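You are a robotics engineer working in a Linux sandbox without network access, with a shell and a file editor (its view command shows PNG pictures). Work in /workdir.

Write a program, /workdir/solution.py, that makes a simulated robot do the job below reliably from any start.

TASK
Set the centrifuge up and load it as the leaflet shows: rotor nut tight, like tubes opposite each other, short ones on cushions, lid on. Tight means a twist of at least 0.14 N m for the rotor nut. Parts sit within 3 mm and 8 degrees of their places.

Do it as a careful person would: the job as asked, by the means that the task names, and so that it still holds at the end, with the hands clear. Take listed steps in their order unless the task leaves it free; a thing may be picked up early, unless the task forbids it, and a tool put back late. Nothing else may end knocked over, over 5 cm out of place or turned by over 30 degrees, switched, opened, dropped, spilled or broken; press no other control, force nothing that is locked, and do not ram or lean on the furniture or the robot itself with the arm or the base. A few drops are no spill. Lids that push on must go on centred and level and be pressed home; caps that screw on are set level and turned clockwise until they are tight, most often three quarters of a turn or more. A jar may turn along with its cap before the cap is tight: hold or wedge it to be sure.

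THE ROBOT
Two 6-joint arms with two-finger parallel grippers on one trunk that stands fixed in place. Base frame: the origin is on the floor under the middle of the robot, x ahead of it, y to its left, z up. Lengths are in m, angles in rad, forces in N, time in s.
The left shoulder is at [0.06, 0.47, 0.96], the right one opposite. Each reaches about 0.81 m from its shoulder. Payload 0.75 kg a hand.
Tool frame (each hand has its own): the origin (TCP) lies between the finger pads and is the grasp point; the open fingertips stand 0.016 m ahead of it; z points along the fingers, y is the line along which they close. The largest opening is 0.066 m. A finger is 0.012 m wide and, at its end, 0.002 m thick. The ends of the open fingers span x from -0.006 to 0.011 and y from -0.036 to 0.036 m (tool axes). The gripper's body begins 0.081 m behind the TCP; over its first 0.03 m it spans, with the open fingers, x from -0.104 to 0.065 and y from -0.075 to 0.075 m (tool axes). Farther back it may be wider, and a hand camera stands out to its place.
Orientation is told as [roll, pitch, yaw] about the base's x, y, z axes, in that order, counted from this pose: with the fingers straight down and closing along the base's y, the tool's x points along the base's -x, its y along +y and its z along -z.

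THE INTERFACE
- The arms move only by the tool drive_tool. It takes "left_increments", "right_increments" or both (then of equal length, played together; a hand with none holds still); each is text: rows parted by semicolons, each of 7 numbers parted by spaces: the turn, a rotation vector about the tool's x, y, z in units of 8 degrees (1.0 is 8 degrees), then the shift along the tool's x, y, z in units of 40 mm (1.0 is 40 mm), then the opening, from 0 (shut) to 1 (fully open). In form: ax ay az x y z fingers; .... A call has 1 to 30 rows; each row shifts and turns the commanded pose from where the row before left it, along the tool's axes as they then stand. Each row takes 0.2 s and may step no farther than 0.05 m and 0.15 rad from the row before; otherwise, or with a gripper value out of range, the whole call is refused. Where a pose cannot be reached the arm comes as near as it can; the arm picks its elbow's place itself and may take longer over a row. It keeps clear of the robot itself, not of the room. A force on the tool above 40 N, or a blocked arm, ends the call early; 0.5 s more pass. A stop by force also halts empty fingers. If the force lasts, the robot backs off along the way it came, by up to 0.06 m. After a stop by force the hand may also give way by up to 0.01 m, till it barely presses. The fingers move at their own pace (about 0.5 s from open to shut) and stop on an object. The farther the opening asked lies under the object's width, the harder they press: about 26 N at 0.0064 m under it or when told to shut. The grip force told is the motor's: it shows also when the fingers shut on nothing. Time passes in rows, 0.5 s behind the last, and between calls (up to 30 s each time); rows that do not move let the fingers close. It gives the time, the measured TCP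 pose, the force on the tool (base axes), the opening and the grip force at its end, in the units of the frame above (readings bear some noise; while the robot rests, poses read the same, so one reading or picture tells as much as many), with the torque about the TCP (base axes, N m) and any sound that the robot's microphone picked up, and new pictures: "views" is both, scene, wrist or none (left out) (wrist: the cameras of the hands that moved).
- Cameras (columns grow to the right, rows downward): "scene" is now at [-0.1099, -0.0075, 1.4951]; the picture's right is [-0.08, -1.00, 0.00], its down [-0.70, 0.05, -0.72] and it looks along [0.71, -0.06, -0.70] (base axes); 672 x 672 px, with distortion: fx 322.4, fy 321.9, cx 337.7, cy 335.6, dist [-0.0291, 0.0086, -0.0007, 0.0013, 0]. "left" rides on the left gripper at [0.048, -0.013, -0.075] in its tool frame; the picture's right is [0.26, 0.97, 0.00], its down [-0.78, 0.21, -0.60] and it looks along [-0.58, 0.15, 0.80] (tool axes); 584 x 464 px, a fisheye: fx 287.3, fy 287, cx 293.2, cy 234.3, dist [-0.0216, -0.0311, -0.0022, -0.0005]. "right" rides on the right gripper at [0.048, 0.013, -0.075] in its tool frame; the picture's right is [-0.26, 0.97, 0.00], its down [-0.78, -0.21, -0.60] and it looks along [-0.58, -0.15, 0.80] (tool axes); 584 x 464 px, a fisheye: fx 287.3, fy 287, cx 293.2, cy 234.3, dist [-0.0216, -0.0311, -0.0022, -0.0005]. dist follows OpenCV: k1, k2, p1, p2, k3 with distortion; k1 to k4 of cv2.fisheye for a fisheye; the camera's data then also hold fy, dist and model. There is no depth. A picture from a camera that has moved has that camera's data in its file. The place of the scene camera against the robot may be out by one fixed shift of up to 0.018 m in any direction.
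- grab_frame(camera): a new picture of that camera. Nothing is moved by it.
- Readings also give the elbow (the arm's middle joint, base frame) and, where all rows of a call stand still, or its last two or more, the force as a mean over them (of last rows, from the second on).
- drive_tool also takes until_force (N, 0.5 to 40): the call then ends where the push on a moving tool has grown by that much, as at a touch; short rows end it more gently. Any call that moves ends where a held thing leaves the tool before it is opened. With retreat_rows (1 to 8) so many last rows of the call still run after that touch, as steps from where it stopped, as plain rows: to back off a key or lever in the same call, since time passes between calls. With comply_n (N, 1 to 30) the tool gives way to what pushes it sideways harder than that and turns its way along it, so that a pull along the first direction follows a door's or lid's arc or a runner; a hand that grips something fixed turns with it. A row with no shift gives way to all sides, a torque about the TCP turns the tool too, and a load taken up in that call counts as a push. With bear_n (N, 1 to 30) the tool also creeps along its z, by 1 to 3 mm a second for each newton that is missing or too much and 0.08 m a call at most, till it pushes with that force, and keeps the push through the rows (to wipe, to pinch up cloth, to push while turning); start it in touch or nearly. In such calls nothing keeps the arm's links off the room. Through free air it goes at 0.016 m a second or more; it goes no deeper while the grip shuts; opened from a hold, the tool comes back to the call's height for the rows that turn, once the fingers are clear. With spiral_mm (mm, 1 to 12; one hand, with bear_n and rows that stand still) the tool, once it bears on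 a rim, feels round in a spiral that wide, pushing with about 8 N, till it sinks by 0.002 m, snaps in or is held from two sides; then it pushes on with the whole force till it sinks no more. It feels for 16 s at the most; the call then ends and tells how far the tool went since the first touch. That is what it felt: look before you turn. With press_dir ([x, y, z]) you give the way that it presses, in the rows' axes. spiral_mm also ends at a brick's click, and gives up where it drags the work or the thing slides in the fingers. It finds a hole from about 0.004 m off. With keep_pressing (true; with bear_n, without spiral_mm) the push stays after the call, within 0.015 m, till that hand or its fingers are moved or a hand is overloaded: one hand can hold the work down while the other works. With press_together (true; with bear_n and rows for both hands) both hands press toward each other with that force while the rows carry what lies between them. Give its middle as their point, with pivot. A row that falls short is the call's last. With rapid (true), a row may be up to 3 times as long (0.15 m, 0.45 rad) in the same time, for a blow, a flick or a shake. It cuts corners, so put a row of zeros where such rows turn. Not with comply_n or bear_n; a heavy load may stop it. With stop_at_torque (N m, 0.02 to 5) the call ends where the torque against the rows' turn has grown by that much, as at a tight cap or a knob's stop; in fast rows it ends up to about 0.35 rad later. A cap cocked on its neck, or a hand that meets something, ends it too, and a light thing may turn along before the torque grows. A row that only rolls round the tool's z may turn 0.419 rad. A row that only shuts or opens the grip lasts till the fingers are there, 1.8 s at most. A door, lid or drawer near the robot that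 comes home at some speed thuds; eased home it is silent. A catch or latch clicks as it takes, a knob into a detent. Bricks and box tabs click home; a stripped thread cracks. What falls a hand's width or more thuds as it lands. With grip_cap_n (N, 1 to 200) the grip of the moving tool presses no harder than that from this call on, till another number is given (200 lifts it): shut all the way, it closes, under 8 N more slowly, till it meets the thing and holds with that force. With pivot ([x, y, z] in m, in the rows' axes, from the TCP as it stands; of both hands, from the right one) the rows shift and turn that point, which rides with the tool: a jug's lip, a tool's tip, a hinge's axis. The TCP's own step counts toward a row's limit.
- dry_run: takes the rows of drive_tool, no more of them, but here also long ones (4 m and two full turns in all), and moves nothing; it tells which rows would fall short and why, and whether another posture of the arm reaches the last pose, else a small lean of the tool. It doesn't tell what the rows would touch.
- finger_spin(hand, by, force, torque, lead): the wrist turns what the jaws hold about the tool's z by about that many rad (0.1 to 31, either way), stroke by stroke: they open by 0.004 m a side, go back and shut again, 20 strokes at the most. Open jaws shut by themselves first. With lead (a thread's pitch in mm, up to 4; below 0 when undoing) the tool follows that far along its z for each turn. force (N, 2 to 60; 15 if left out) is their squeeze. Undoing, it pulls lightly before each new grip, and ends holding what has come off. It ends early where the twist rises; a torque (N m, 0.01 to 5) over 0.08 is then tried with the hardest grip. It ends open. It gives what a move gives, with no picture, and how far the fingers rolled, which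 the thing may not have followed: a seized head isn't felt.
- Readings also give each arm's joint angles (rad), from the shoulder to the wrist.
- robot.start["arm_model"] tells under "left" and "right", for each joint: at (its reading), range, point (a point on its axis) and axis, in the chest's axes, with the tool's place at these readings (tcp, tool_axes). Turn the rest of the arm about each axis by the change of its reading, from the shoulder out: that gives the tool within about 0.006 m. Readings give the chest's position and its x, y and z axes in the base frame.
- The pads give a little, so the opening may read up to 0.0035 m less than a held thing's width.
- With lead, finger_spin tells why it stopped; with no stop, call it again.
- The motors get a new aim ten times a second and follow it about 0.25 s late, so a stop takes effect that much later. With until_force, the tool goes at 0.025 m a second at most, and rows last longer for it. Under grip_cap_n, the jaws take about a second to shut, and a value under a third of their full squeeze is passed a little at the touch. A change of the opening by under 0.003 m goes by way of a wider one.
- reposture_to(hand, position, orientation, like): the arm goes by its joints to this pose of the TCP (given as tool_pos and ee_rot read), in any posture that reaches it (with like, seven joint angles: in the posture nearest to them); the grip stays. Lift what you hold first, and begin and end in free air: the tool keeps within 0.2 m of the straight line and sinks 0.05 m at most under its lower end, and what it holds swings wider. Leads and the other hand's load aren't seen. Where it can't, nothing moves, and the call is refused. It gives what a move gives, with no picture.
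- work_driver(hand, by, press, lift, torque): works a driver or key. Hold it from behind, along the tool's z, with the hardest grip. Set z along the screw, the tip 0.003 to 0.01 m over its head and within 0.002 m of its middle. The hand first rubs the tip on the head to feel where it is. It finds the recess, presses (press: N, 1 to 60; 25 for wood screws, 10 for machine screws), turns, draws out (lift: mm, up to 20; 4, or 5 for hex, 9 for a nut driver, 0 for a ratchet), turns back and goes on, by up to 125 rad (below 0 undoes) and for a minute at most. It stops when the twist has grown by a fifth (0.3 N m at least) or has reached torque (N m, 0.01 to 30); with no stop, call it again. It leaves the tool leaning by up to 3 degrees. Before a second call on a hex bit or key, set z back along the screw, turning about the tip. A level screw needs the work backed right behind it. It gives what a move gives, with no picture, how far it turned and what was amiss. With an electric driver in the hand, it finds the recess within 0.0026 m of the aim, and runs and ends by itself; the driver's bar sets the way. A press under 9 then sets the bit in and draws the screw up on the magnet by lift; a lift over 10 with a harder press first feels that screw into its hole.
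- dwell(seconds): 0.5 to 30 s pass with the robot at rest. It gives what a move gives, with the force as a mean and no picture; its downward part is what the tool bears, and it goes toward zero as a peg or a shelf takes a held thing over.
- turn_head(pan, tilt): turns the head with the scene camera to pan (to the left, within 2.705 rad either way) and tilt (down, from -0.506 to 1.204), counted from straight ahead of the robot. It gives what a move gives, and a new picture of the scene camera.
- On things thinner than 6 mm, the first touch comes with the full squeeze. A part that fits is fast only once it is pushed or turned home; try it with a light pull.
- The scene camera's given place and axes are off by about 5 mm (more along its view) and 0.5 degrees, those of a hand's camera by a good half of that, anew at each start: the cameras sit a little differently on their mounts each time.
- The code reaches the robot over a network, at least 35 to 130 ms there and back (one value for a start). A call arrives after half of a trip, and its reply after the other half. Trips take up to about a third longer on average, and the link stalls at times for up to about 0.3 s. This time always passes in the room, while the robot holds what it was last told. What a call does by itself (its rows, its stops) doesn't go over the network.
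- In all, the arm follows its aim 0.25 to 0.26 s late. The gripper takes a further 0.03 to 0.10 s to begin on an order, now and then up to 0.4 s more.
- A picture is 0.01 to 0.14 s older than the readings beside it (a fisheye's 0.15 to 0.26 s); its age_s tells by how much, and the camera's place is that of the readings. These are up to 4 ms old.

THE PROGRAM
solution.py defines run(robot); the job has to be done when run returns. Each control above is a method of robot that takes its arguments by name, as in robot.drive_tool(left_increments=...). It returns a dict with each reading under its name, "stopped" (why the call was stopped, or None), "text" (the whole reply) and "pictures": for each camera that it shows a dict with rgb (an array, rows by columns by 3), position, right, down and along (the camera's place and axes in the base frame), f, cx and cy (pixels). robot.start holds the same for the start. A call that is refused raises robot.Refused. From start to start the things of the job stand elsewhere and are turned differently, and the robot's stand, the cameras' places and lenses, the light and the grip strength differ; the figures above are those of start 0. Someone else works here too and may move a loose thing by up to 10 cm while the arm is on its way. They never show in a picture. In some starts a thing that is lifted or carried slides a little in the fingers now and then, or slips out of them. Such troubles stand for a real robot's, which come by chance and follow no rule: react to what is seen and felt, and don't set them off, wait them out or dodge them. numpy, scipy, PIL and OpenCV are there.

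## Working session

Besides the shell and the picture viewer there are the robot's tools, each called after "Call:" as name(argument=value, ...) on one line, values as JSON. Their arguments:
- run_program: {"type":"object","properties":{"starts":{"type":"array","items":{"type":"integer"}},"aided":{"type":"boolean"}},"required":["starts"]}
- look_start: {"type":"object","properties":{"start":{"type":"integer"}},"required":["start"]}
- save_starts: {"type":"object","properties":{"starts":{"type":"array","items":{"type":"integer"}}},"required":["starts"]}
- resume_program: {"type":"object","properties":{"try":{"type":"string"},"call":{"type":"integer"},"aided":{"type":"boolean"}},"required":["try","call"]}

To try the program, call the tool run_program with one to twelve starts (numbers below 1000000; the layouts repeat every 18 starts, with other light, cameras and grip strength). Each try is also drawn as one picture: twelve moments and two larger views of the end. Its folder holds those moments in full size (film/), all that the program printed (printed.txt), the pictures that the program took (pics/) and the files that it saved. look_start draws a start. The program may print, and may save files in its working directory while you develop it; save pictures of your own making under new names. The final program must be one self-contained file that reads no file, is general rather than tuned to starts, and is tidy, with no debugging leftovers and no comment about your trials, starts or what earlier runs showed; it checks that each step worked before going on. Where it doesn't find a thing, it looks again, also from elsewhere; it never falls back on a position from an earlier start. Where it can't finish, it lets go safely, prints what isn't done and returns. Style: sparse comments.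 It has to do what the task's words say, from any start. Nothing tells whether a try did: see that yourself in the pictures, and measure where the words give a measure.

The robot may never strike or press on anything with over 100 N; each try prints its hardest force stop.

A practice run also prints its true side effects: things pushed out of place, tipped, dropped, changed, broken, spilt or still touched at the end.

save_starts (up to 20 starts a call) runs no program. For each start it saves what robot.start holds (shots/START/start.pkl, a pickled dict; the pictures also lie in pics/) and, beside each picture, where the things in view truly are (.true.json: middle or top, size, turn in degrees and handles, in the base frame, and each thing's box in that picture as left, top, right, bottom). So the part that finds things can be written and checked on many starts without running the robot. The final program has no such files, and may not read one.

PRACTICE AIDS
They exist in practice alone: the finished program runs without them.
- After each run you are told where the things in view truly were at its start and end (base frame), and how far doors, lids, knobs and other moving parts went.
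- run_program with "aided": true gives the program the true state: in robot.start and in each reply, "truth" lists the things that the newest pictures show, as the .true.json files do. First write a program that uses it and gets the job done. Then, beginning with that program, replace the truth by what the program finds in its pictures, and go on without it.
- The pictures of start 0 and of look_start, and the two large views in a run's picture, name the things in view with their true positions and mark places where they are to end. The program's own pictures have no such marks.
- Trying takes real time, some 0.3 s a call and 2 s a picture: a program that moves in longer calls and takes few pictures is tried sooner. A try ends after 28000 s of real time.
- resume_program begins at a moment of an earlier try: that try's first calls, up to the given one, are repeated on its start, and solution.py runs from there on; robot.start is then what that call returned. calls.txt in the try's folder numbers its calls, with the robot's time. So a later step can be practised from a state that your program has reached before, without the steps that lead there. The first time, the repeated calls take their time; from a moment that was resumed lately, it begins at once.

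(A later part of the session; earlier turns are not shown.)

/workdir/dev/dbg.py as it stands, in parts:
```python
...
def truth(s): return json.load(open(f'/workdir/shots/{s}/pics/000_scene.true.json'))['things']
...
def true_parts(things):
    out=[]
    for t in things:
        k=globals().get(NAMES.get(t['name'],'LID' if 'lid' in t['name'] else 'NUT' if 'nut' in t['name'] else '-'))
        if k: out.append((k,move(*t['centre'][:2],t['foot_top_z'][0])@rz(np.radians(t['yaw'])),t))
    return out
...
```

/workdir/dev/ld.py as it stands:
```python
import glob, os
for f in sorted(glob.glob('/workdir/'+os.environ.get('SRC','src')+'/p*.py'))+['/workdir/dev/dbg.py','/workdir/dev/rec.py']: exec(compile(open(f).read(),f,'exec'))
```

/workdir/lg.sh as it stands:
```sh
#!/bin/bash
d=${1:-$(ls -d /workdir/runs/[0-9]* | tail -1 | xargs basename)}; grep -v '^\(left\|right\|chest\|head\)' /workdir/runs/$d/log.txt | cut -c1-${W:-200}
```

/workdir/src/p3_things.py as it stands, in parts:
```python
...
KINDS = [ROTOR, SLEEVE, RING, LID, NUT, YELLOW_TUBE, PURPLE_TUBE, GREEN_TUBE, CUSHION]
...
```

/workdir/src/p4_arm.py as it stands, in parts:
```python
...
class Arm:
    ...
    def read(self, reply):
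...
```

```bash
cd /workdir && for s in 43 45 51 52; do echo $s; ./lg.sh 030_start$s | awk '/options lid/{p=1} p' | grep -v "anchor\|settle\|track\|options\|far\|near\|grip\|shut\|snap" | cut -c1-130; done; cat > /tmp/z.py <<'E'
exec(open('/workdir/dev/ld.py').read())
import collections
for s in range(18):
    th=truth(s); c=collections.Counter(k.name for k,_,_ in true_parts(th))
    print(s,{k.name:k.count-c[k.name] for k in KINDS if c[k.name]<k.count},[ (t['name'],t['tilt']) for t in th if t.get('tilt',0)>3 and 'leaf' not in t['name'] and 'card' not in t['name']])
E
python3 /tmp/z.py
```

```text
43
801 2374 place lid 0.0 [ 0.92  0.8   0.8  -0.    1.31 -0.08]
806 2388   slid 0.63 0.60 [ 0.  -0.   0.   0.1  0.   0. ]
806 2388   held 0.63 [109, 162] [ 0.4 -0.3 -0.1  0.2 -0.3  3.6] to seat [-0.1 -0.2 30.3 -1.  -0.5 25.1]
806 2388    lower [-0.2 -0.2] [-1.  -0.5 25.1] [1.9 2.6 0. ] 0
807 2391    lower [-0.1 -0.1] [-0.1  1.  20.1] [1.  2.4 0.3] 0
808 2392    lower [-0.  0.] [-0.7  0.3 14.1] [ 1.   2.5 -2.6] 0
809 2393    lower [ 0. -0.] [-0.   0.2  9.4] [1.8 1.5 0. ] 0
810 2395    lower [ 0.1 -0.1] [-0.   0.4  5.2] [ 1.8  1.7 -0.6] 0
811 2396    lower [ 0.1 -0.2] [0.4 0.9 0.6] [ 1.3  2.3 -0.3] 0
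812 2399    lower [ 0.2 -0.4] [ 1.   1.6 -1.2] [ 2.   1.3 11.9] 2
813 2405    lower [ 0.2 -0.5] [ 1.1  1.8 -1.1] [-3.9 -4.9  2.6] 4
814 2411    lower [ 0.2 -0.5] [ 1.1  1.8 -1.1] [-3.2 -3.3  3. ] 7
817 2422   slid 0.62 0.51 [ 0.3 -3.1 -0.1  0.1 -0.   0.5]
817 2422   held 0.62 [107, 153] [ 0.6 -0.1 -0.2  0.3  0.1 -0.9] to seat [ 0.1 -1.3 29.8  1.1 -0.1 -1.1]
822 2439   after 0.62 [132, 183] [ 0.2 -0.3  0.   0.1 -0.4 -1.4] [-0.19 -0.6  -1.43]
830 2479 TEXT left None [] [-0.9 -0.9 14.2]
832 2490 pressed [-0.1 -0.4  0.  -2.2 -0.5 -3.6] [-2.2  2.3 -0.8]
834 2495   after 0.72 [137] [-1.5 -0.9 -0.   1.  -1.7 -2.2] [ 0.04 -0.08 -2.18]
835 2499 end: 835 calls 182 pics, 2499 s, 2148 s waiting
45
1036 2988 place lid 0.0 [ 0.76  0.49  1.32  0.    1.37 -0.09]
1041 3003   slid 0.57 0.58 [-0.  0.  0. -0.  0. -0.]
1041 3003   held 0.57 [101, 131] [-0.  -0.1  0.  -0.1 -0.2 -0.9] to seat [-0.2  0.  30.1  0.8 -0.7 29. ]
1041 3003    lower [-0.2  0.1] [ 0.8 -0.7 29. ] [ 0.7 -0.2 -0.4] 0
1042 3006    lower [-0.  0.] [-1.   0.1 20.4] [ 0.8  0.3 -0.1] 0
1043 3007    lower [0. 0.] [-0.2 -0.  15.7] [ 1.2  1.4 -0.1] 0
1044 3008    lower [0. 0.] [-0.1 -0.   9.9] [-0.1  0.8 -0.3] 0
1045 3010    lower [0.  0.1] [-0.1  0.2  5.1] [0.8 0.4 0.6] 0
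1046 3013    lower [ 0.  -0.3] [0.5 0.8 2.3] [0.  3.1 1.9] 1
1047 3018    lower [ 0.  -0.3] [0.6 0.8 2.1] [-0.9 -0.8 10.5] 4
1048 3024    lower [ 0.  -0.5] [1.  1.1 2.1] [-1.5 -1.6 13.9] 8
1051 3035   slid 0.59 0.59 [ 0.5  2.7 -0.  -0.3 -0.   0.5]
1051 3035   held 0.59 [99, 119] [-0.1  0.6 -0.   0.2  0.1 -0.9] to seat [-0.  -0.  30.  -0.9 -0.6  2.5]
1051 3035 blocked 0
1052 3045 place lid 0.0 [ 0.75  0.49  1.33  0.    1.35 -0.09]
1056 3054   slid 0.61 0.61 [0. 0. 0. 0. 0. 0.]
1056 3054   held 0.61 [101, 130] [ 0.2  0.9  0.  -0.3 -0.1  0.8] to seat [-0.6  1.1 30.   0.8 -1.  27.6]
1056 3054    lower [-0.3  1.2] [ 0.8 -1.  27.6] [-0.2 -0.4 -0.2] 0
1057 3057    lower [0.  0.6] [-1.   0.1 18.9] [ 5.3  4.9 -1.2] 0
1058 3058    lower [0.1 0.1] [-0.  -1.2 14.8] [ 6.   4.9 -2.9] 0
1059 3059    lower [-0.3 -0. ] [-0.3 -0.5 10.2] [0.7 0.4 0.4] 0
1060 3061    lower [-0.1 -0.2] [-0.1  0.1  5. ] [ 0.7  0.3 -0.1] 0
1061 3063    lower [ 0.1 -0.1] [-0.  -0.2  0.4] [-0.4  0.6 -0.8] 0
1062 3068    lower [ 0.  -0.3] [ 0.8  0.2 -0.9] [-0.2  0.4  4. ] 2
1063 3073    lower [-0.1 -0.3] [ 1.   0.1 -1.1] [ 0.1 -1.5 11.4] 5
1064 3079    lower [ 0.  -0.3] [ 1.3  0.7 -1.1] [-5.2 -4.4  6.1] 8
1067 3091   slid 0.63 0.52 [ 0.6  3.2 -0.   0.4  0.2 -1.3]
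1067 3091   held 0.63 [100, 124] [-0.   0.6  0.  -0.1 -0.1  0.2] to seat [-0.1  0.1 29.8 -0.1 -0.5 -1.6]
1072 3107   after 0.64 [132, 158] [-0.2  0.1 -0.   0.  -0.4 -1.9] [ 0.18 -0.19 -1.86]
1081 3157 TEXT right None [] [-5.6 -5.1 13.3]
1083 3167 pressed [-0.  -1.5  0.2 -3.8 -0.2 -4.2] [-0.4  0.7  1. ]
1086 3175   after 0.63 [135, 179] [ 0.1  0.   0.   0.6 -0.1 -1.7] [ 0.6  -0.16 -1.67]
1088 3182 end: 1088 calls 239 pics, 3183 s, 2781 s waiting
51
897 2685 place lid 0.0 [0.88 0.82 0.73 0.04 1.5  0.01]
902 2700   slid 0.63 0.63 [ 0. -0. -0.  0.  0. -0.]
902 2700   held 0.63 [100, 157] [-0.1 -0.3 -0.   0.  -0.5 -0. ] to seat [-0.5 -0.6 14.7  2.4 -0.9 27.7]
902 2700    lower [-0.6 -0.5] [ 2.4 -0.9 27.7] [-3.3 -3.1 -2.4] 0
903 2703    lower [-0.3  0.2] [ 0.  -0.8 17.8] [ 6.6  7.9 -1.4] 0
904 2705    lower [-0.3  0.3] [-0.5 -1.1 12.4] [ 7.1  7.4 -1.1] 0
905 2706    lower [-0.1 -0. ] [ 0.5 -0.2 10.2] [ 6.3  6.1 -1.6] 0
906 2707    lower [0.1 0.1] [-0.5  0.2  3.3] [ 5.6  8.5 -1.1] 0
907 2710    lower [-0.  -0.1] [-0.   0.  -1.5] [2.1 4.3 8.6] 0
908 2717    lower [ 0.  -0.2] [ 0.2  0.2 -1.5] [0.4 1.9 9. ] 2
909 2722    lower [ 0.1 -0.2] [ 0.1  0.4 -1.4] [-6.6 -5.4  1.6] 5
910 2726    lower [ 0.2 -0.2] [ 0.1  0.6 -1.3] [-5.9 -5.7  1.5] 8
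913 2735   slid 0.58 0.51 [ 1.  -2.5 -0.   0.3  0.2 -0.4]
913 2735   held 0.58 [101, 148] [ 1.  -0.6 -0.1  0.3  0.2 -0.4] to seat [-0.1 -1.3 14.6  1.1 -0.9 -0.9]
918 2746   after 0.63 [131, 175] [ 0.5 -1.2  0.   0.9 -0.3 -1.1] [-0.42 -0.81 -1.08]
927 2788 pressed [-0.3 -1.3  0.2 -6.   0.1 -3.6] [-2.  -3.6 -1.5]
930 2794   after 0.62 [132, 193] [ 0.4 -1.4  0.   1.4  0.8 -1.8] [-0.01  0.43 -1.84]
932 2800 end: 932 calls 193 pics, 2801 s, 2433 s waiting
52
883 2607 TROUBLE the lid is not where it was
887 2614 hunted lid 1 [   0.2    0.5   -0.   429.2 -308.8  743.4] (np.float64(0.9941073613868119), np.float64(0.8035714285714286))
896 2634 place lid 0.1 [ 0.89  0.84  0.7  -0.01  1.52 -0.  ]
900 2646   slid 0.61 0.61 [ 0. -0.  0. -0. -0. -0.]
900 2646   held 0.61 [105, 159] [-0.2 -0.2  0.  -0.1 -0.3 -1. ] to seat [-0.   0.2 29.8 -0.3  1.1 26.5]
900 2646    lower [0.  0.2] [-0.3  1.1 26.5] [ 7.5  8.9 -0.7] 0
901 2649    lower [-0.3  0.2] [ 1.4 -1.2 18.3] [ 7.6  9.3 -1.1] 0
902 2650    lower [-0.1  0.1] [-0.4 -0.1 12.8] [ 7.1  9.3 -1.7] 0
903 2651    lower [0.1 0. ] [ 0.4 -0.1  9.2] [ 7.   9.3 -0.4] 0
904 2653    lower [-0.  -0.2] [ 0.5 -0.   3.1] [3.7 5.6 1.9] 0
905 2658    lower [-0.1 -0.4] [1.4 0.5 2.2] [2.1 3.1 4.8] 3
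906 2663    lower [-0.  -0.6] [1.7 0.9 1.8] [ 0.4  2.6 11. ] 6
907 2668    lower [ 0.1 -0.4] [1.5 0.8 2.2] [-4.6 -3.1  2.9] 10
910 2678   slid 0.53 0.61 [ 1.3  1.7 -0.1 -0.3  0.1  0.6]
910 2678   held 0.53 [103, 155] [-0.4  1.3  0.   0.   0.1 -0.6] to seat [ 0.3  0.8 29.8  0.2 -0.6  3. ]
910 2678 blocked 0
911 2687 place lid 0.0 [ 0.89  0.81  0.76 -0.02  1.48 -0.01]
915 2695   slid 0.65 0.64 [-0.  0.  0.  0.  0. -0.]
915 2695   held 0.65 [104, 157] [ 1.2  1.5 -0.1 -0.5 -0.   1. ] to seat [-2.   1.1 30.4  0.8 -2.5 22.7]
915 2695    lower [-1.6  1.5] [ 0.8 -2.5 22.7] [ 8.1  9.3 -0.8] 0
916 2697    lower [-0.1  0.2] [ 0.1 -0.7 13.4] [ 6.8  9.2 -1.4] 0
917 2698    lower [0.1 0. ] [-0.8 -0.8  7.2] [ 4.8  5.4 -0.3] 0
918 2699    lower [ 0.1 -0.2] [-1.3  0.4  3.5] [1.6 2.  0.3] 0
919 2700    lower [ 0.2 -0.6] [0.2 1.5 2.8] [2.2 1.7 0. ] 3
920 2703    lower [-0.   0.1] [-0.6 -0.2 -0.7] [-6.5 -7.1 -2.8] 3
921 2707    lower [ 0.1 -0.3] [ 0.8  1.1 -1.5] [ 2.6  2.4 12.1] 5
922 2711    lower [ 0.1 -0.3] [ 0.8  1.  -1.5] [ 0.2  2.1 10.8] 7
925 2721   slid 0.58 0.48 [ 0.9  2.3 -0.1  0.7  0.  -1.5]
925 2721   held 0.58 [103, 156] [ 0.5  0.4 -0.1  0.2  0.1 -0.5] to seat [-0.4 -0.2 30.   0.9 -0.3 -1.3]
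930 2739   after 0.65 [134, 182] [-0.4  0.1 -0.   0.7 -0.2 -1.3] [ 0.76  0.21 -1.34]
939 2790 TEXT right None [] [-2.6 -2.3 12.8]
941 2798 pressed [-0.3 -2.3  0.2 -6.2  0.2 -3.5] [ 0.9  1.6 -0.2]
944 2806   after 0.65 [138, 200] [ 0.3 -1.1 -0.   1.6  0.8 -1.4] [ 0.5   0.44 -1.37]
946 2813 end: 946 calls 189 pics, 2814 s, 2443 s waiting
0 {'lid': 1, 'rotor nut': 1, 'green tube': 1} []
1 {'lid': 1, 'rotor nut': 1, 'green tube': 1} []
2 {'lid': 1, 'rotor nut': 1, 'green tube': 1} []
3 {'lid': 1, 'rotor nut': 1, 'green tube': 1} []
4 {'lid': 1, 'rotor nut': 1, 'green tube': 1} []
5 {'lid': 1, 'rotor nut': 1, 'green tube': 1} [('rotor', 9)]
6 {'lid': 1, 'rotor nut': 1, 'green tube': 1} []
7 {'lid': 1, 'rotor nut': 1, 'green tube': 1} []
8 {'lid': 1, 'rotor nut': 1, 'cushion': 1} []
9 {'lid': 1, 'rotor nut': 1, 'green tube': 1} []
10 {'lid': 1, 'rotor nut': 1, 'green tube': 1} []
11 {'lid': 1, 'rotor nut': 1, 'green tube': 1} []
12 {'lid': 1, 'rotor nut': 1, 'green tube': 1} []
13 {'lid': 1, 'rotor nut': 1, 'green tube': 1} []
14 {'lid': 1, 'rotor nut': 1, 'green tube': 1} [('tube cushion', 90)]
15 {'damper ring': 1, 'lid': 1, 'rotor nut': 1} []
16 {'damper ring': 1, 'lid': 1, 'rotor nut': 1} []
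17 {'lid': 1, 'rotor nut': 1, 'green tube': 1} []
```

```bash
cd /workdir; wc -l src/* dev/*.py; cat mk.sh; cat src/p1_geom.py src/p2_vision.py
```

```text
   137 src/p1_geom.py
   267 src/p2_vision.py
   230 src/p3_things.py
   208 src/p4_arm.py
   151 src/p5_bench.py
   251 src/p6_plan.py
   277 src/p7_see.py
   277 src/p8_job.py
   201 src/p9_job.py
    26 dev/a1.py
     9 dev/a2.py
    20 dev/a3.py
    11 dev/a4.py
    19 dev/a5.py
    49 dev/a6.py
     3 dev/a7.py
    37 dev/a8.py
    22 dev/bun.py
    61 dev/bun2.py
    18 dev/cfit.py
    95 dev/d0.py
    38 dev/dbg.py
    26 dev/e1.py
    39 dev/e2.py
    37 dev/e3.py
    35 dev/e4.py
    34 dev/ev.py
    17 dev/fa.py
    30 dev/ffit.py
    19 dev/ffit2.py
    19 dev/ffit3.py
    27 dev/ffit4.py
    78 dev/fit0.py
   107 dev/fit1.py
    22 dev/h1.py
    24 dev/h2.py
    40 dev/he.py
    28 dev/ins.py
    17 dev/j2.py
    37 dev/j3.py
    16 dev/j4.py
     9 dev/j5.py
    18 dev/j6.py
     5 dev/j7.py
     8 dev/j8.py
     8 dev/j9.py
    18 dev/jl.py
     9 dev/k1.py
    19 dev/k2.py
    46 dev/kfit.py
    18 dev/kfit2.py
    22 dev/kfit3.py
    16 dev/kin0.py
    24 dev/l10.py
    34 dev/l11.py
    15 dev/l8.py
     9 dev/l9.py
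    27 dev/lay.py
     2 dev/ld.py
    30 dev/lib0.py
    15 dev/mont.py
    13 dev/ms.py
    25 dev/n1.py
    13 dev/n2.py
    18 dev/n3.py
    28 dev/n4.py
    13 dev/n5.py
    19 dev/n6.py
    13 dev/raw.py
    75 dev/rec.py
    21 dev/rfit.py
     5 dev/rp.py
    35 dev/sb.py
     6 dev/sh.py
    45 dev/smoke.py
    18 dev/st.py
    11 dev/sv.py
    26 dev/t1.py
     3 dev/t2.py
     5 dev/t3.py
    16 dev/tk.py
     8 dev/tr.py
    13 dev/und.py
    49 dev/vis0.py
    10 dev/vw.py
    37 dev/x1.py
    17 dev/x10.py
     9 dev/x10a.py
    79 dev/x2.py
    56 dev/x3.py
    23 dev/x4.py
    26 dev/x5.py
    22 dev/x6.py
    32 dev/x7.py
     5 dev/x8.py
    43 dev/x9.py
  4248 total
#!/bin/bash
cd /workdir; cat src/p*.py dev/dbg.py dev/rec.py $@ > solution.py; python3 -m py_compile solution.py && python3 -m pyflakes solution.py 2>/dev/null | head
"""Sets up and loads a bench centrifuge with two arms and their hand cameras.

Poses are 4x4 matrices in the base frame. A part's origin is the middle of its foot, its z runs up its axis.
"""
import copy
import itertools

import cv2
import numpy as np
from scipy.optimize import least_squares, linear_sum_assignment
from scipy.spatial.distance import cdist
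from scipy.spatial.transform import Rotation

MM = 0.001
DEG = np.pi / 180
TABLE = 0.74
UP = np.array([0.0, 0.0, 1.0])


class Trouble(Exception):
    """A step that did not work out."""


# ---------------------------------------------------------------- poses

def move(x, y=None, z=None):
    v = np.asarray(x, float) if y is None else np.stack(np.broadcast_arrays(x, y, z), -1)
    T = np.tile(np.eye(4), v.shape[:-1] + (1, 1))
    T[..., :3, 3] = v
    return T


def turn(i, j, angle):
    T = np.tile(np.eye(4), np.shape(angle) + (1, 1))
    T[..., i, i] = T[..., j, j] = np.cos(angle)
    T[..., j, i] = np.sin(angle)
    T[..., i, j] = -T[..., j, i]
    return T


def rx(angle):
    return turn(1, 2, angle)


def ry(angle):
    return turn(2, 0, angle)


def rz(angle):
    return turn(0, 1, angle)


def inv(T):
    return np.linalg.inv(T)


def pos(T):
    return T[..., :3, 3]


def axis(T):
    return T[..., :3, 2]


def norm(v):
    return np.linalg.norm(v, axis=-1)


def unit(v):
    return np.asarray(v, float) / (norm(v)[..., None] + 1e-12)


def wrap(angle, period=2 * np.pi):
    return (angle + period / 2) % period - period / 2


def carry(T, points):
    return np.asarray(points, float) @ np.swapaxes(T[..., :3, :3], -1, -2) + (T[..., None, :3, 3] if T.ndim > 2 else pos(T))


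def twist(v):
    T = move(v[3:])
    T[:3, :3] = cv2.Rodrigues(np.array(v[:3], float))[0]
    return T


def untwist(T):
    return np.concatenate([Rotation.from_matrix(T[..., :3, :3]).as_rotvec(), pos(T)], -1)


def heading(T):
    return np.arctan2(T[1, 0], T[0, 0])


def along(point, direction):
    """The pose at a point with its z along a direction and its y level."""
    d = unit(direction)
    return move(point) @ rz(np.arctan2(d[1], d[0])) @ ry(np.arccos(np.clip(d[2], -1, 1)))


def aim(azimuth, tilt):
    """Fingers pointing down, then tilted toward an azimuth; the hand camera is on the low side."""
    return rz(azimuth) @ ry(np.pi - np.asarray(tilt, float))


# ---------------------------------------------------------------- kinematics

SHOULDER = {'left': np.array([0.06, 0.47, 0.96]), 'right': np.array([0.06, -0.47, 0.96])}
MIRROR = {'left': -1, 'right': 1}
UPPER, FORE, HAND = np.array([0.05955, 0, 0.3]), 0.3, 0.1997
CRANK = np.arctan2(UPPER[0], UPPER[2])
LOW = np.array([-2.9, -1.7, CRANK + 0.1, -2.9, 0.15, -2.93])
HIGH = np.array([2.9, 1.19, 2.9, 2.9, 2.15, 2.93])


def forward(side, q):
    m, q = MIRROR[side], np.moveaxis(np.asarray(q, float), -1, 0)
    return (move(SHOULDER[side]) @ rz(m * q[0]) @ ry(q[1]) @ move(UPPER) @ ry(q[2]) @ move(0, 0, FORE)
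            @ rz(m * q[3]) @ ry(q[4]) @ rz(m * q[5]) @ move(0, 0, HAND))


def inverse(side, T):
    """Joint angles for a pose; out of reach, the elbow's angle goes on falling below its limit."""
    m, upper = MIRROR[side], norm(UPPER)
    d = pos(T) - HAND * axis(T) - SHOULDER[side]
    c = (norm(d) ** 2 - upper ** 2 - FORE ** 2) / (2 * upper * FORE)
    bend = np.arccos(np.clip(c, -1, 1))
    pan = np.arctan2(d[..., 1], d[..., 0])
    lift = (np.arctan2(norm(d[..., :2]), d[..., 2]) - CRANK
            - np.arctan2(FORE * np.sin(bend), upper + FORE * np.cos(bend)))
    W = ry(-lift - bend - CRANK) @ rz(-pan) @ T
    return np.stack([m * pan, lift, bend + CRANK - 5 * np.maximum(c - 1, 0), m * np.arctan2(W[..., 1, 2], W[..., 0, 2]),
                     np.arccos(np.clip(W[..., 2, 2], -1, 1)), m * np.arctan2(W[..., 2, 1], -W[..., 2, 0])], -1)


def slack(q):
    return np.minimum(q - LOW, HIGH - q).min(-1)


# ---------------------------------------------------------------- outlines
# An outline has a row for each point: place, direction of travel, and the mix of log colours that is higher on its left.

ANY, DARK = np.zeros(3), np.full(3, -1 / 3)
RED, BLUE, ORANGE = np.array([1, -1, 0]), np.array([-0.5, -0.5, 1]), np.array([1, 0, -1])
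YELLOW, PURPLE, GREEN = np.array([0.5, 0.5, -1]), np.array([0.5, -1, 0.5]), np.array([-0.5, 1, -0.5])


def hoop(radius, z, count, colour):
    a = np.arange(count) * 2 * np.pi / count
    c, s, o = np.cos(a), np.sin(a), np.zeros(count)
    return np.column_stack([radius * c, radius * s, o + z, -s, c, o, np.tile(colour, (count, 1))])


def line(a, b, count, colour):
    a, b, t = np.array(a, float), np.array(b, float), (np.arange(count)[:, None] + 0.5) / count
    return np.column_stack([a + t * (b - a), np.tile([*unit(b - a), *colour], (count, 1))])


def placed(T, outline):
    return np.column_stack([carry(T, outline[:, :3]), outline[:, 3:6] @ T[:3, :3].T, outline[:, 6:]])


def behind(points, eye, radius, z0, z1):
    """Which points an upright cylinder at the origin hides from the eye."""
    P = points[:, :3]
    d = eye - P
    t = (np.array([[z0], [z1]]) - P[:, 2]) / np.where(abs(d[:, 2]) < 1e-9, 1e-9, d[:, 2])
    enter, leave = np.clip(t.min(0), 0, 1), np.clip(t.max(0), 0, 1)
    nearest = np.clip(-(P[:, :2] * d[:, :2]).sum(1) / ((d[:, :2] ** 2).sum(1) + 1e-12), enter, leave)
    return (leave > enter) & (norm(P[:, :2] + nearest[:, None] * d[:, :2]) < radius)


def seen_through(points, eye, radius, z):
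    P = points[:, :3]
    crossing = P + ((z - P[:, 2]) / (eye[2] - P[:, 2]))[:, None] * (eye - P)
    return norm(crossing[:, :2]) < radius


def cylinder(eye, radius, z0, z1, colour):
    count = int(np.clip(radius / 0.0004, 20, 60))
    top, foot = hoop(radius, z1, count, colour), hoop(radius, z0, count, colour)
    foot[:, 3:6] *= -1
    rims = []
    for rim, faces_eye in ((top, eye[2] > z1), (foot, eye[2] < z0)):
        rim[:, 3:6] *= 1 if faces_eye else -1
        rims.append(rim[(rim[:, :2] @ eye[:2] < radius ** 2) == faces_eye])
    away = norm(eye[:2])
    if away > 1.3 * radius:
        for sign, za, zb in ((1, z0, z1), (-1, z1, z0)):
            a = np.arctan2(eye[1], eye[0]) + sign * np.arccos(radius / away)
            x, y = radius * np.cos(a), radius * np.sin(a)
            rims.append(line([x, y, za], [x, y, zb], int((z1 - z0) / 0.003) + 2, colour))
    return np.vstack(rims)


def stack(cylinders, marks=()):
    """The outline of cylinders on one axis, with rings marked on their top faces."""
    def outline(eye):
        found = []
        for i, piece in enumerate(cylinders):
            E = cylinder(eye, *piece)
            for radius, z0, z1, _ in cylinders[:i] + cylinders[i + 1:]:
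                E = E[~behind(E, eye, radius + 0.3 * MM, z0 - 0.3 * MM, z1 + 0.3 * MM)]
            found.append(E)
        found += [hoop(radius, z, 20, colour) for radius, z, colour in marks if eye[2] - z > 0.35 * norm(eye)]
        return np.vstack(found)
    return outline


# ---------------------------------------------------------------- pictures

class Blob:
    """The middle and the half axes of a convex patch in a picture."""

    def __init__(self, points):
        m = cv2.moments(cv2.convexHull(np.asarray(points, np.float32)))
        self.area = m['m00'] + 1e-9
        self.middle = np.array([m['m10'], m['m01']]) / self.area
        values, vectors = np.linalg.eigh(np.array([[m['mu20'], m['mu11']], [m['mu11'], m['mu02']]]) / self.area)
        self.axes = vectors * (2 * np.sqrt(abs(values))) @ vectors.T


class View:
    def __init__(self, picture, white=1.0):
        self.rgb = cv2.GaussianBlur(picture['rgb'].astype(np.float32) / np.float32(white), (0, 0), 0.7)
        self.size = np.array(self.rgb.shape[1::-1])
        self.fisheye, self.k = picture['model'] == 'fisheye', np.array(picture['dist'], float)
        self.f, self.c = np.array([picture['f'], picture['fy']]), np.array([picture['cx'], picture['cy']])
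        u, _, vt = np.linalg.svd(np.column_stack([picture['right'], picture['down'], picture['along']]))
        self.T = move(picture['position'])
        self.T[:3, :3] = u @ vt
        self.blind = np.ones(self.rgb.shape[:2], np.uint8)
        self.blind[3:-3, 3:-3] = 0
        if self.fisheye:
            rows, columns = np.indices(self.blind.shape)
            self.blind[np.hypot(columns - self.c[0], rows - self.c[1]) > 280] = 1
        self.slopes, self.patches = None, {}

    def lens(self, X):
        k = self.k
        if self.fisheye:
            r = np.hypot(X[..., 0], X[..., 1]) + 1e-12
            t = np.minimum(np.arctan2(r, X[..., 2]), 1.3)
            return X[..., :2] * (t * np.polyval([*k[::-1], 1], t * t) / r)[..., None] * self.f + self.c
        x, y = np.moveaxis(np.clip(X[..., :2] / np.maximum(X[..., 2:], 1e-3), -2, 2), -1, 0)
        r2 = x * x + y * y
        d = np.polyval([k[4], k[1], k[0], 1], r2)
        return np.stack([x * d + 2 * k[2] * x * y + k[3] * (r2 + 2 * x * x),
                         y * d + 2 * k[3] * x * y + k[2] * (r2 + 2 * y * y)], -1) * self.f + self.c

    def project(self, points):
        return self.lens((points - pos(self.T)) @ self.T[:3, :3])

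    def ray(self, uv):
        m = (np.asarray(uv, float) - self.c) / self.f
        guess = m.copy()
        for _ in range(10):
            r = norm(guess)[..., None] + 1e-12
            X = np.concatenate([guess * np.sin(r) / r, np.cos(r)] if self.fisheye else [guess, r * 0 + 1], -1)
            guess = guess + m - (self.lens(X) - self.c) / self.f
        return unit(X) @ self.T[:3, :3].T

    def on_level(self, uv, z):
        d = self.ray(uv)
        return pos(self.T) + d * ((z - self.T[2, 3]) / np.minimum(d[..., 2:], -1e-3))

    def at(self, image, uv):
        i = np.clip(np.rint(uv).astype(int), 0, self.size - 1)
        return image[i[..., 1], i[..., 0]]

    def paint(self, image, hulls, grow=0):
        for points in hulls:
            hull = cv2.convexHull(np.rint(self.project(points) * 8).astype(np.int32))
            cv2.fillConvexPoly(image, hull, 1, shift=3)
            if grow:
                cv2.polylines(image, [hull], True, 1, 2 * grow + 1, shift=3)
        return image

    def mask(self, hue):
        """Where the picture has a hue (in degrees from red toward blue) or, for None, is black."""
        log = np.log(self.rgb + 14)
        strength, angle = cv2.cartToPolar(log[..., 0] - log[..., 1], log[..., 2] - log[..., 1])
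        if hue is None:
            grey, width = cv2.max(cv2.max(self.rgb[..., 0], self.rgb[..., 1]), self.rgb[..., 2]), 31 if self.fisheye else 7
            around = cv2.morphologyEx(cv2.resize(grey, None, fx=0.25, fy=0.25), cv2.MORPH_CLOSE, np.ones((width, width)))
            grey = grey / np.clip(cv2.resize(around, tuple(self.size)), 1, 170)
            found = (grey < 0.5) & (strength < 0.3) & (self.blind == 0)
            labels = cv2.connectedComponents(found.astype(np.uint8))[1]
            return (np.bincount(labels[found & (grey < 0.36)], minlength=labels.max() + 1) > 1)[labels]
        return (np.cos(angle - hue * DEG) > np.cos(22 * DEG)) & (strength > (0.42 if hue > 90 else 0.27)) & (self.blind == 0)

    def blobs(self, hue):
        if hue not in self.patches:
            contours = cv2.findContours(self.mask(hue).astype(np.uint8), cv2.RETR_LIST, cv2.CHAIN_APPROX_SIMPLE)[0]
            self.patches[hue] = [Blob((c + [[0.4, 0], [-0.4, 0], [0, 0.4], [0, -0.4]]).reshape(-1, 2))
                                 for c in contours if cv2.contourArea(c, True) < -5]
        return self.patches[hue]

    def normals(self, E):
        uv = self.project(E[:, :3])
        t = unit(self.project(E[:, :3] + 1e-4 * E[:, 3:6]) - uv)
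        return uv, np.column_stack([-t[:, 1], t[:, 0]])

    def outline(self, shape, T):
        E = placed(T, shape(carry(inv(T), pos(self.T))))
        return E[self.at(self.blind, self.project(E[:, :3])) == 0]

    def without(self, hulls):
        """The same picture, blind where some things stand in the way."""
        view = copy.copy(self)
        view.blind, view.slopes, view.patches = self.paint(self.blind.copy(), hulls, 2), None, {}
        return view

    def snap(self, uv, normal, colour, span):
        """The offset along each normal to the nearest strong edge of the right kind, and whether there is one."""
        s = np.arange(-span - 2.5, span + 2.51, 0.5)
        where = (uv[:, None] + s[:, None] * normal[:, None]).astype(np.float32)
        rgb = cv2.remap(self.rgb, where, None, cv2.INTER_CUBIC, borderMode=cv2.BORDER_REPLICATE)
        log = np.log(np.maximum(rgb, 0) + 14)
        fall, s, i = log[:, :-2] - log[:, 2:], s[1:-1], np.arange(len(uv))
        fall = np.where(colour.any(1)[:, None], (fall * colour[:, None]).sum(2), abs(fall).mean(2))
        peak, inner = np.zeros_like(fall), fall[:, 3:-3]
        peak[:, 3:-3] = inner * ((inner >= fall[:, 4:-2]) & (inner >= fall[:, 2:-4]))
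        j = np.clip((np.minimum(peak, 0.2) * np.exp(-0.75 * (s / span) ** 2)).argmax(1), 3, len(s) - 4)
        strong, steep = peak[i, j] > 0.03, norm(rgb[:, 2:] - rgb[:, :-2])
        j += np.stack([steep[i, j + k] for k in range(-2, 3)]).argmax(0) - 2
        a, b, c = steep[i, j - 1], steep[i, j], steep[i, j + 1]
        offset = s[j] + 0.5 * np.clip(0.5 * (a - c) / np.minimum(a - 2 * b + c, -1e-6), -1, 1)
        return offset, strong & (self.at(self.blind, uv + offset[:, None] * normal) == 0)

    def agreement(self, E, motions, by_length):
        """How well an outline lies on blurred edges of the picture after each of many rigid motions.

        By length, each pixel of the outline gains on an edge and loses off one."""
        if self.slopes is None:
            log = cv2.GaussianBlur(np.log(self.rgb + 14), (0, 0), 2.0 if self.fisheye else 1.2)
            self.slopes = np.stack(np.gradient(log, axis=(1, 0)), 2) * (self.blind == 0)[..., None, None]
        points = carry(motions, E[:, :3])
        uv = self.project(points)
        run = self.project(points + 1e-4 * (carry(motions, E[:, 3:6]) - pos(motions)[:, None])) - uv
        slope, t = self.at(self.slopes, uv), unit(run)
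        fall = slope[..., 0, :] * t[..., 1:] - slope[..., 1, :] * t[..., :1]
        fall = np.where(E[:, 6:].any(1), (fall * E[:, 6:]).sum(-1), abs(fall).mean(-1) * (1 if by_length else 0.6))
        if by_length:
            return ((0.08 * np.tanh(fall / 0.08) - 0.02) * norm(run) / 0.3).sum(1)
        return np.clip(fall, -0.04, 0.06).sum(1)


def grid(*ranges):
    """All twists made of the given values for the three turns and three shifts."""
    v = np.array(list(itertools.product(*map(np.atleast_1d, ranges))), float)
    T = move(v[:, 3:])
    T[:, :3, :3] = Rotation.from_rotvec(v[:, :3]).as_matrix()
    return T


def steps(reach, step):
    return np.arange(-round(reach / step), round(reach / step) + 1) * step


def search(views, shape, T, twists, about=None, sigma=None):
    """The best of many poses round a given one; with sigma, far ones must earn their distance."""
    about = T if about is None else about
    if not views:
        return T
    motions = about @ twists @ inv(about)
    outlines = [view.outline(shape, T) for view in views]
    stride = 1 + sum(map(len, outlines)) // 130 if len(motions) > 2000 and sigma is None else 1
    score = np.concatenate([sum(view.agreement(E[::stride], motions[i:i + 1000], sigma is not None) for view, E in zip(views, outlines))
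                            for i in range(0, len(motions), 1000)])
    if sigma is not None:
        score -= 0.07 * ((untwist(twists) / sigma) ** 2).sum(1)
    return motions[score.argmax()] @ T


def fit(views, shape, T, sigma, about=None, spans=(6, 4, 3, 2, 2), prior=None):
    """Moves a shape onto the edges in the pictures. Returns its pose and the share of its outline that was matched."""
    prior = T if prior is None else prior
    about = prior if about is None else about
    sigma, rest = np.maximum(sigma, 1e-6), inv(about) @ prior
    x, matched = untwist(inv(about) @ T @ inv(rest)), 0.0
    for span in spans:
        T = about @ twist(x) @ rest
        nudges = np.array([about @ twist(x + d) @ rest @ inv(T) for d in 1e-5 * np.eye(6)])
        J, r, visible = [np.zeros((0, 6))], [np.zeros(0)], 0
        for view in views:
            E = view.outline(shape, T)
            if len(E):
                uv, normal = view.normals(E)
                offset, found = view.snap(uv, normal, E[:, 6:], span)
                J.append(((view.project(carry(nudges, E[:, :3])) - uv) * normal).sum(2).T[found] / 1e-5)
                r.append(offset[found])
                visible += len(E)
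        J, r, d = np.vstack(J), np.concatenate(r), np.zeros(6)
        for k in range(6):
            w = 4 / (1 + ((J @ d - r) / max(0.7, span / (1 + k / 2))) ** 2) ** 2
            d = np.linalg.solve(J.T @ (J * w[:, None]) + np.diag(sigma ** -2), J.T @ (w * r) - x / sigma ** 2)
        x = x + d
        matched = (abs(J @ d - r) < 1).sum() / max(visible, 15)
    return about @ twist(x) @ rest, matched


def spread(turns, shifts):
    return np.concatenate([np.broadcast_to(turns, 3) * DEG, np.broadcast_to(shifts, 3) * MM])
```

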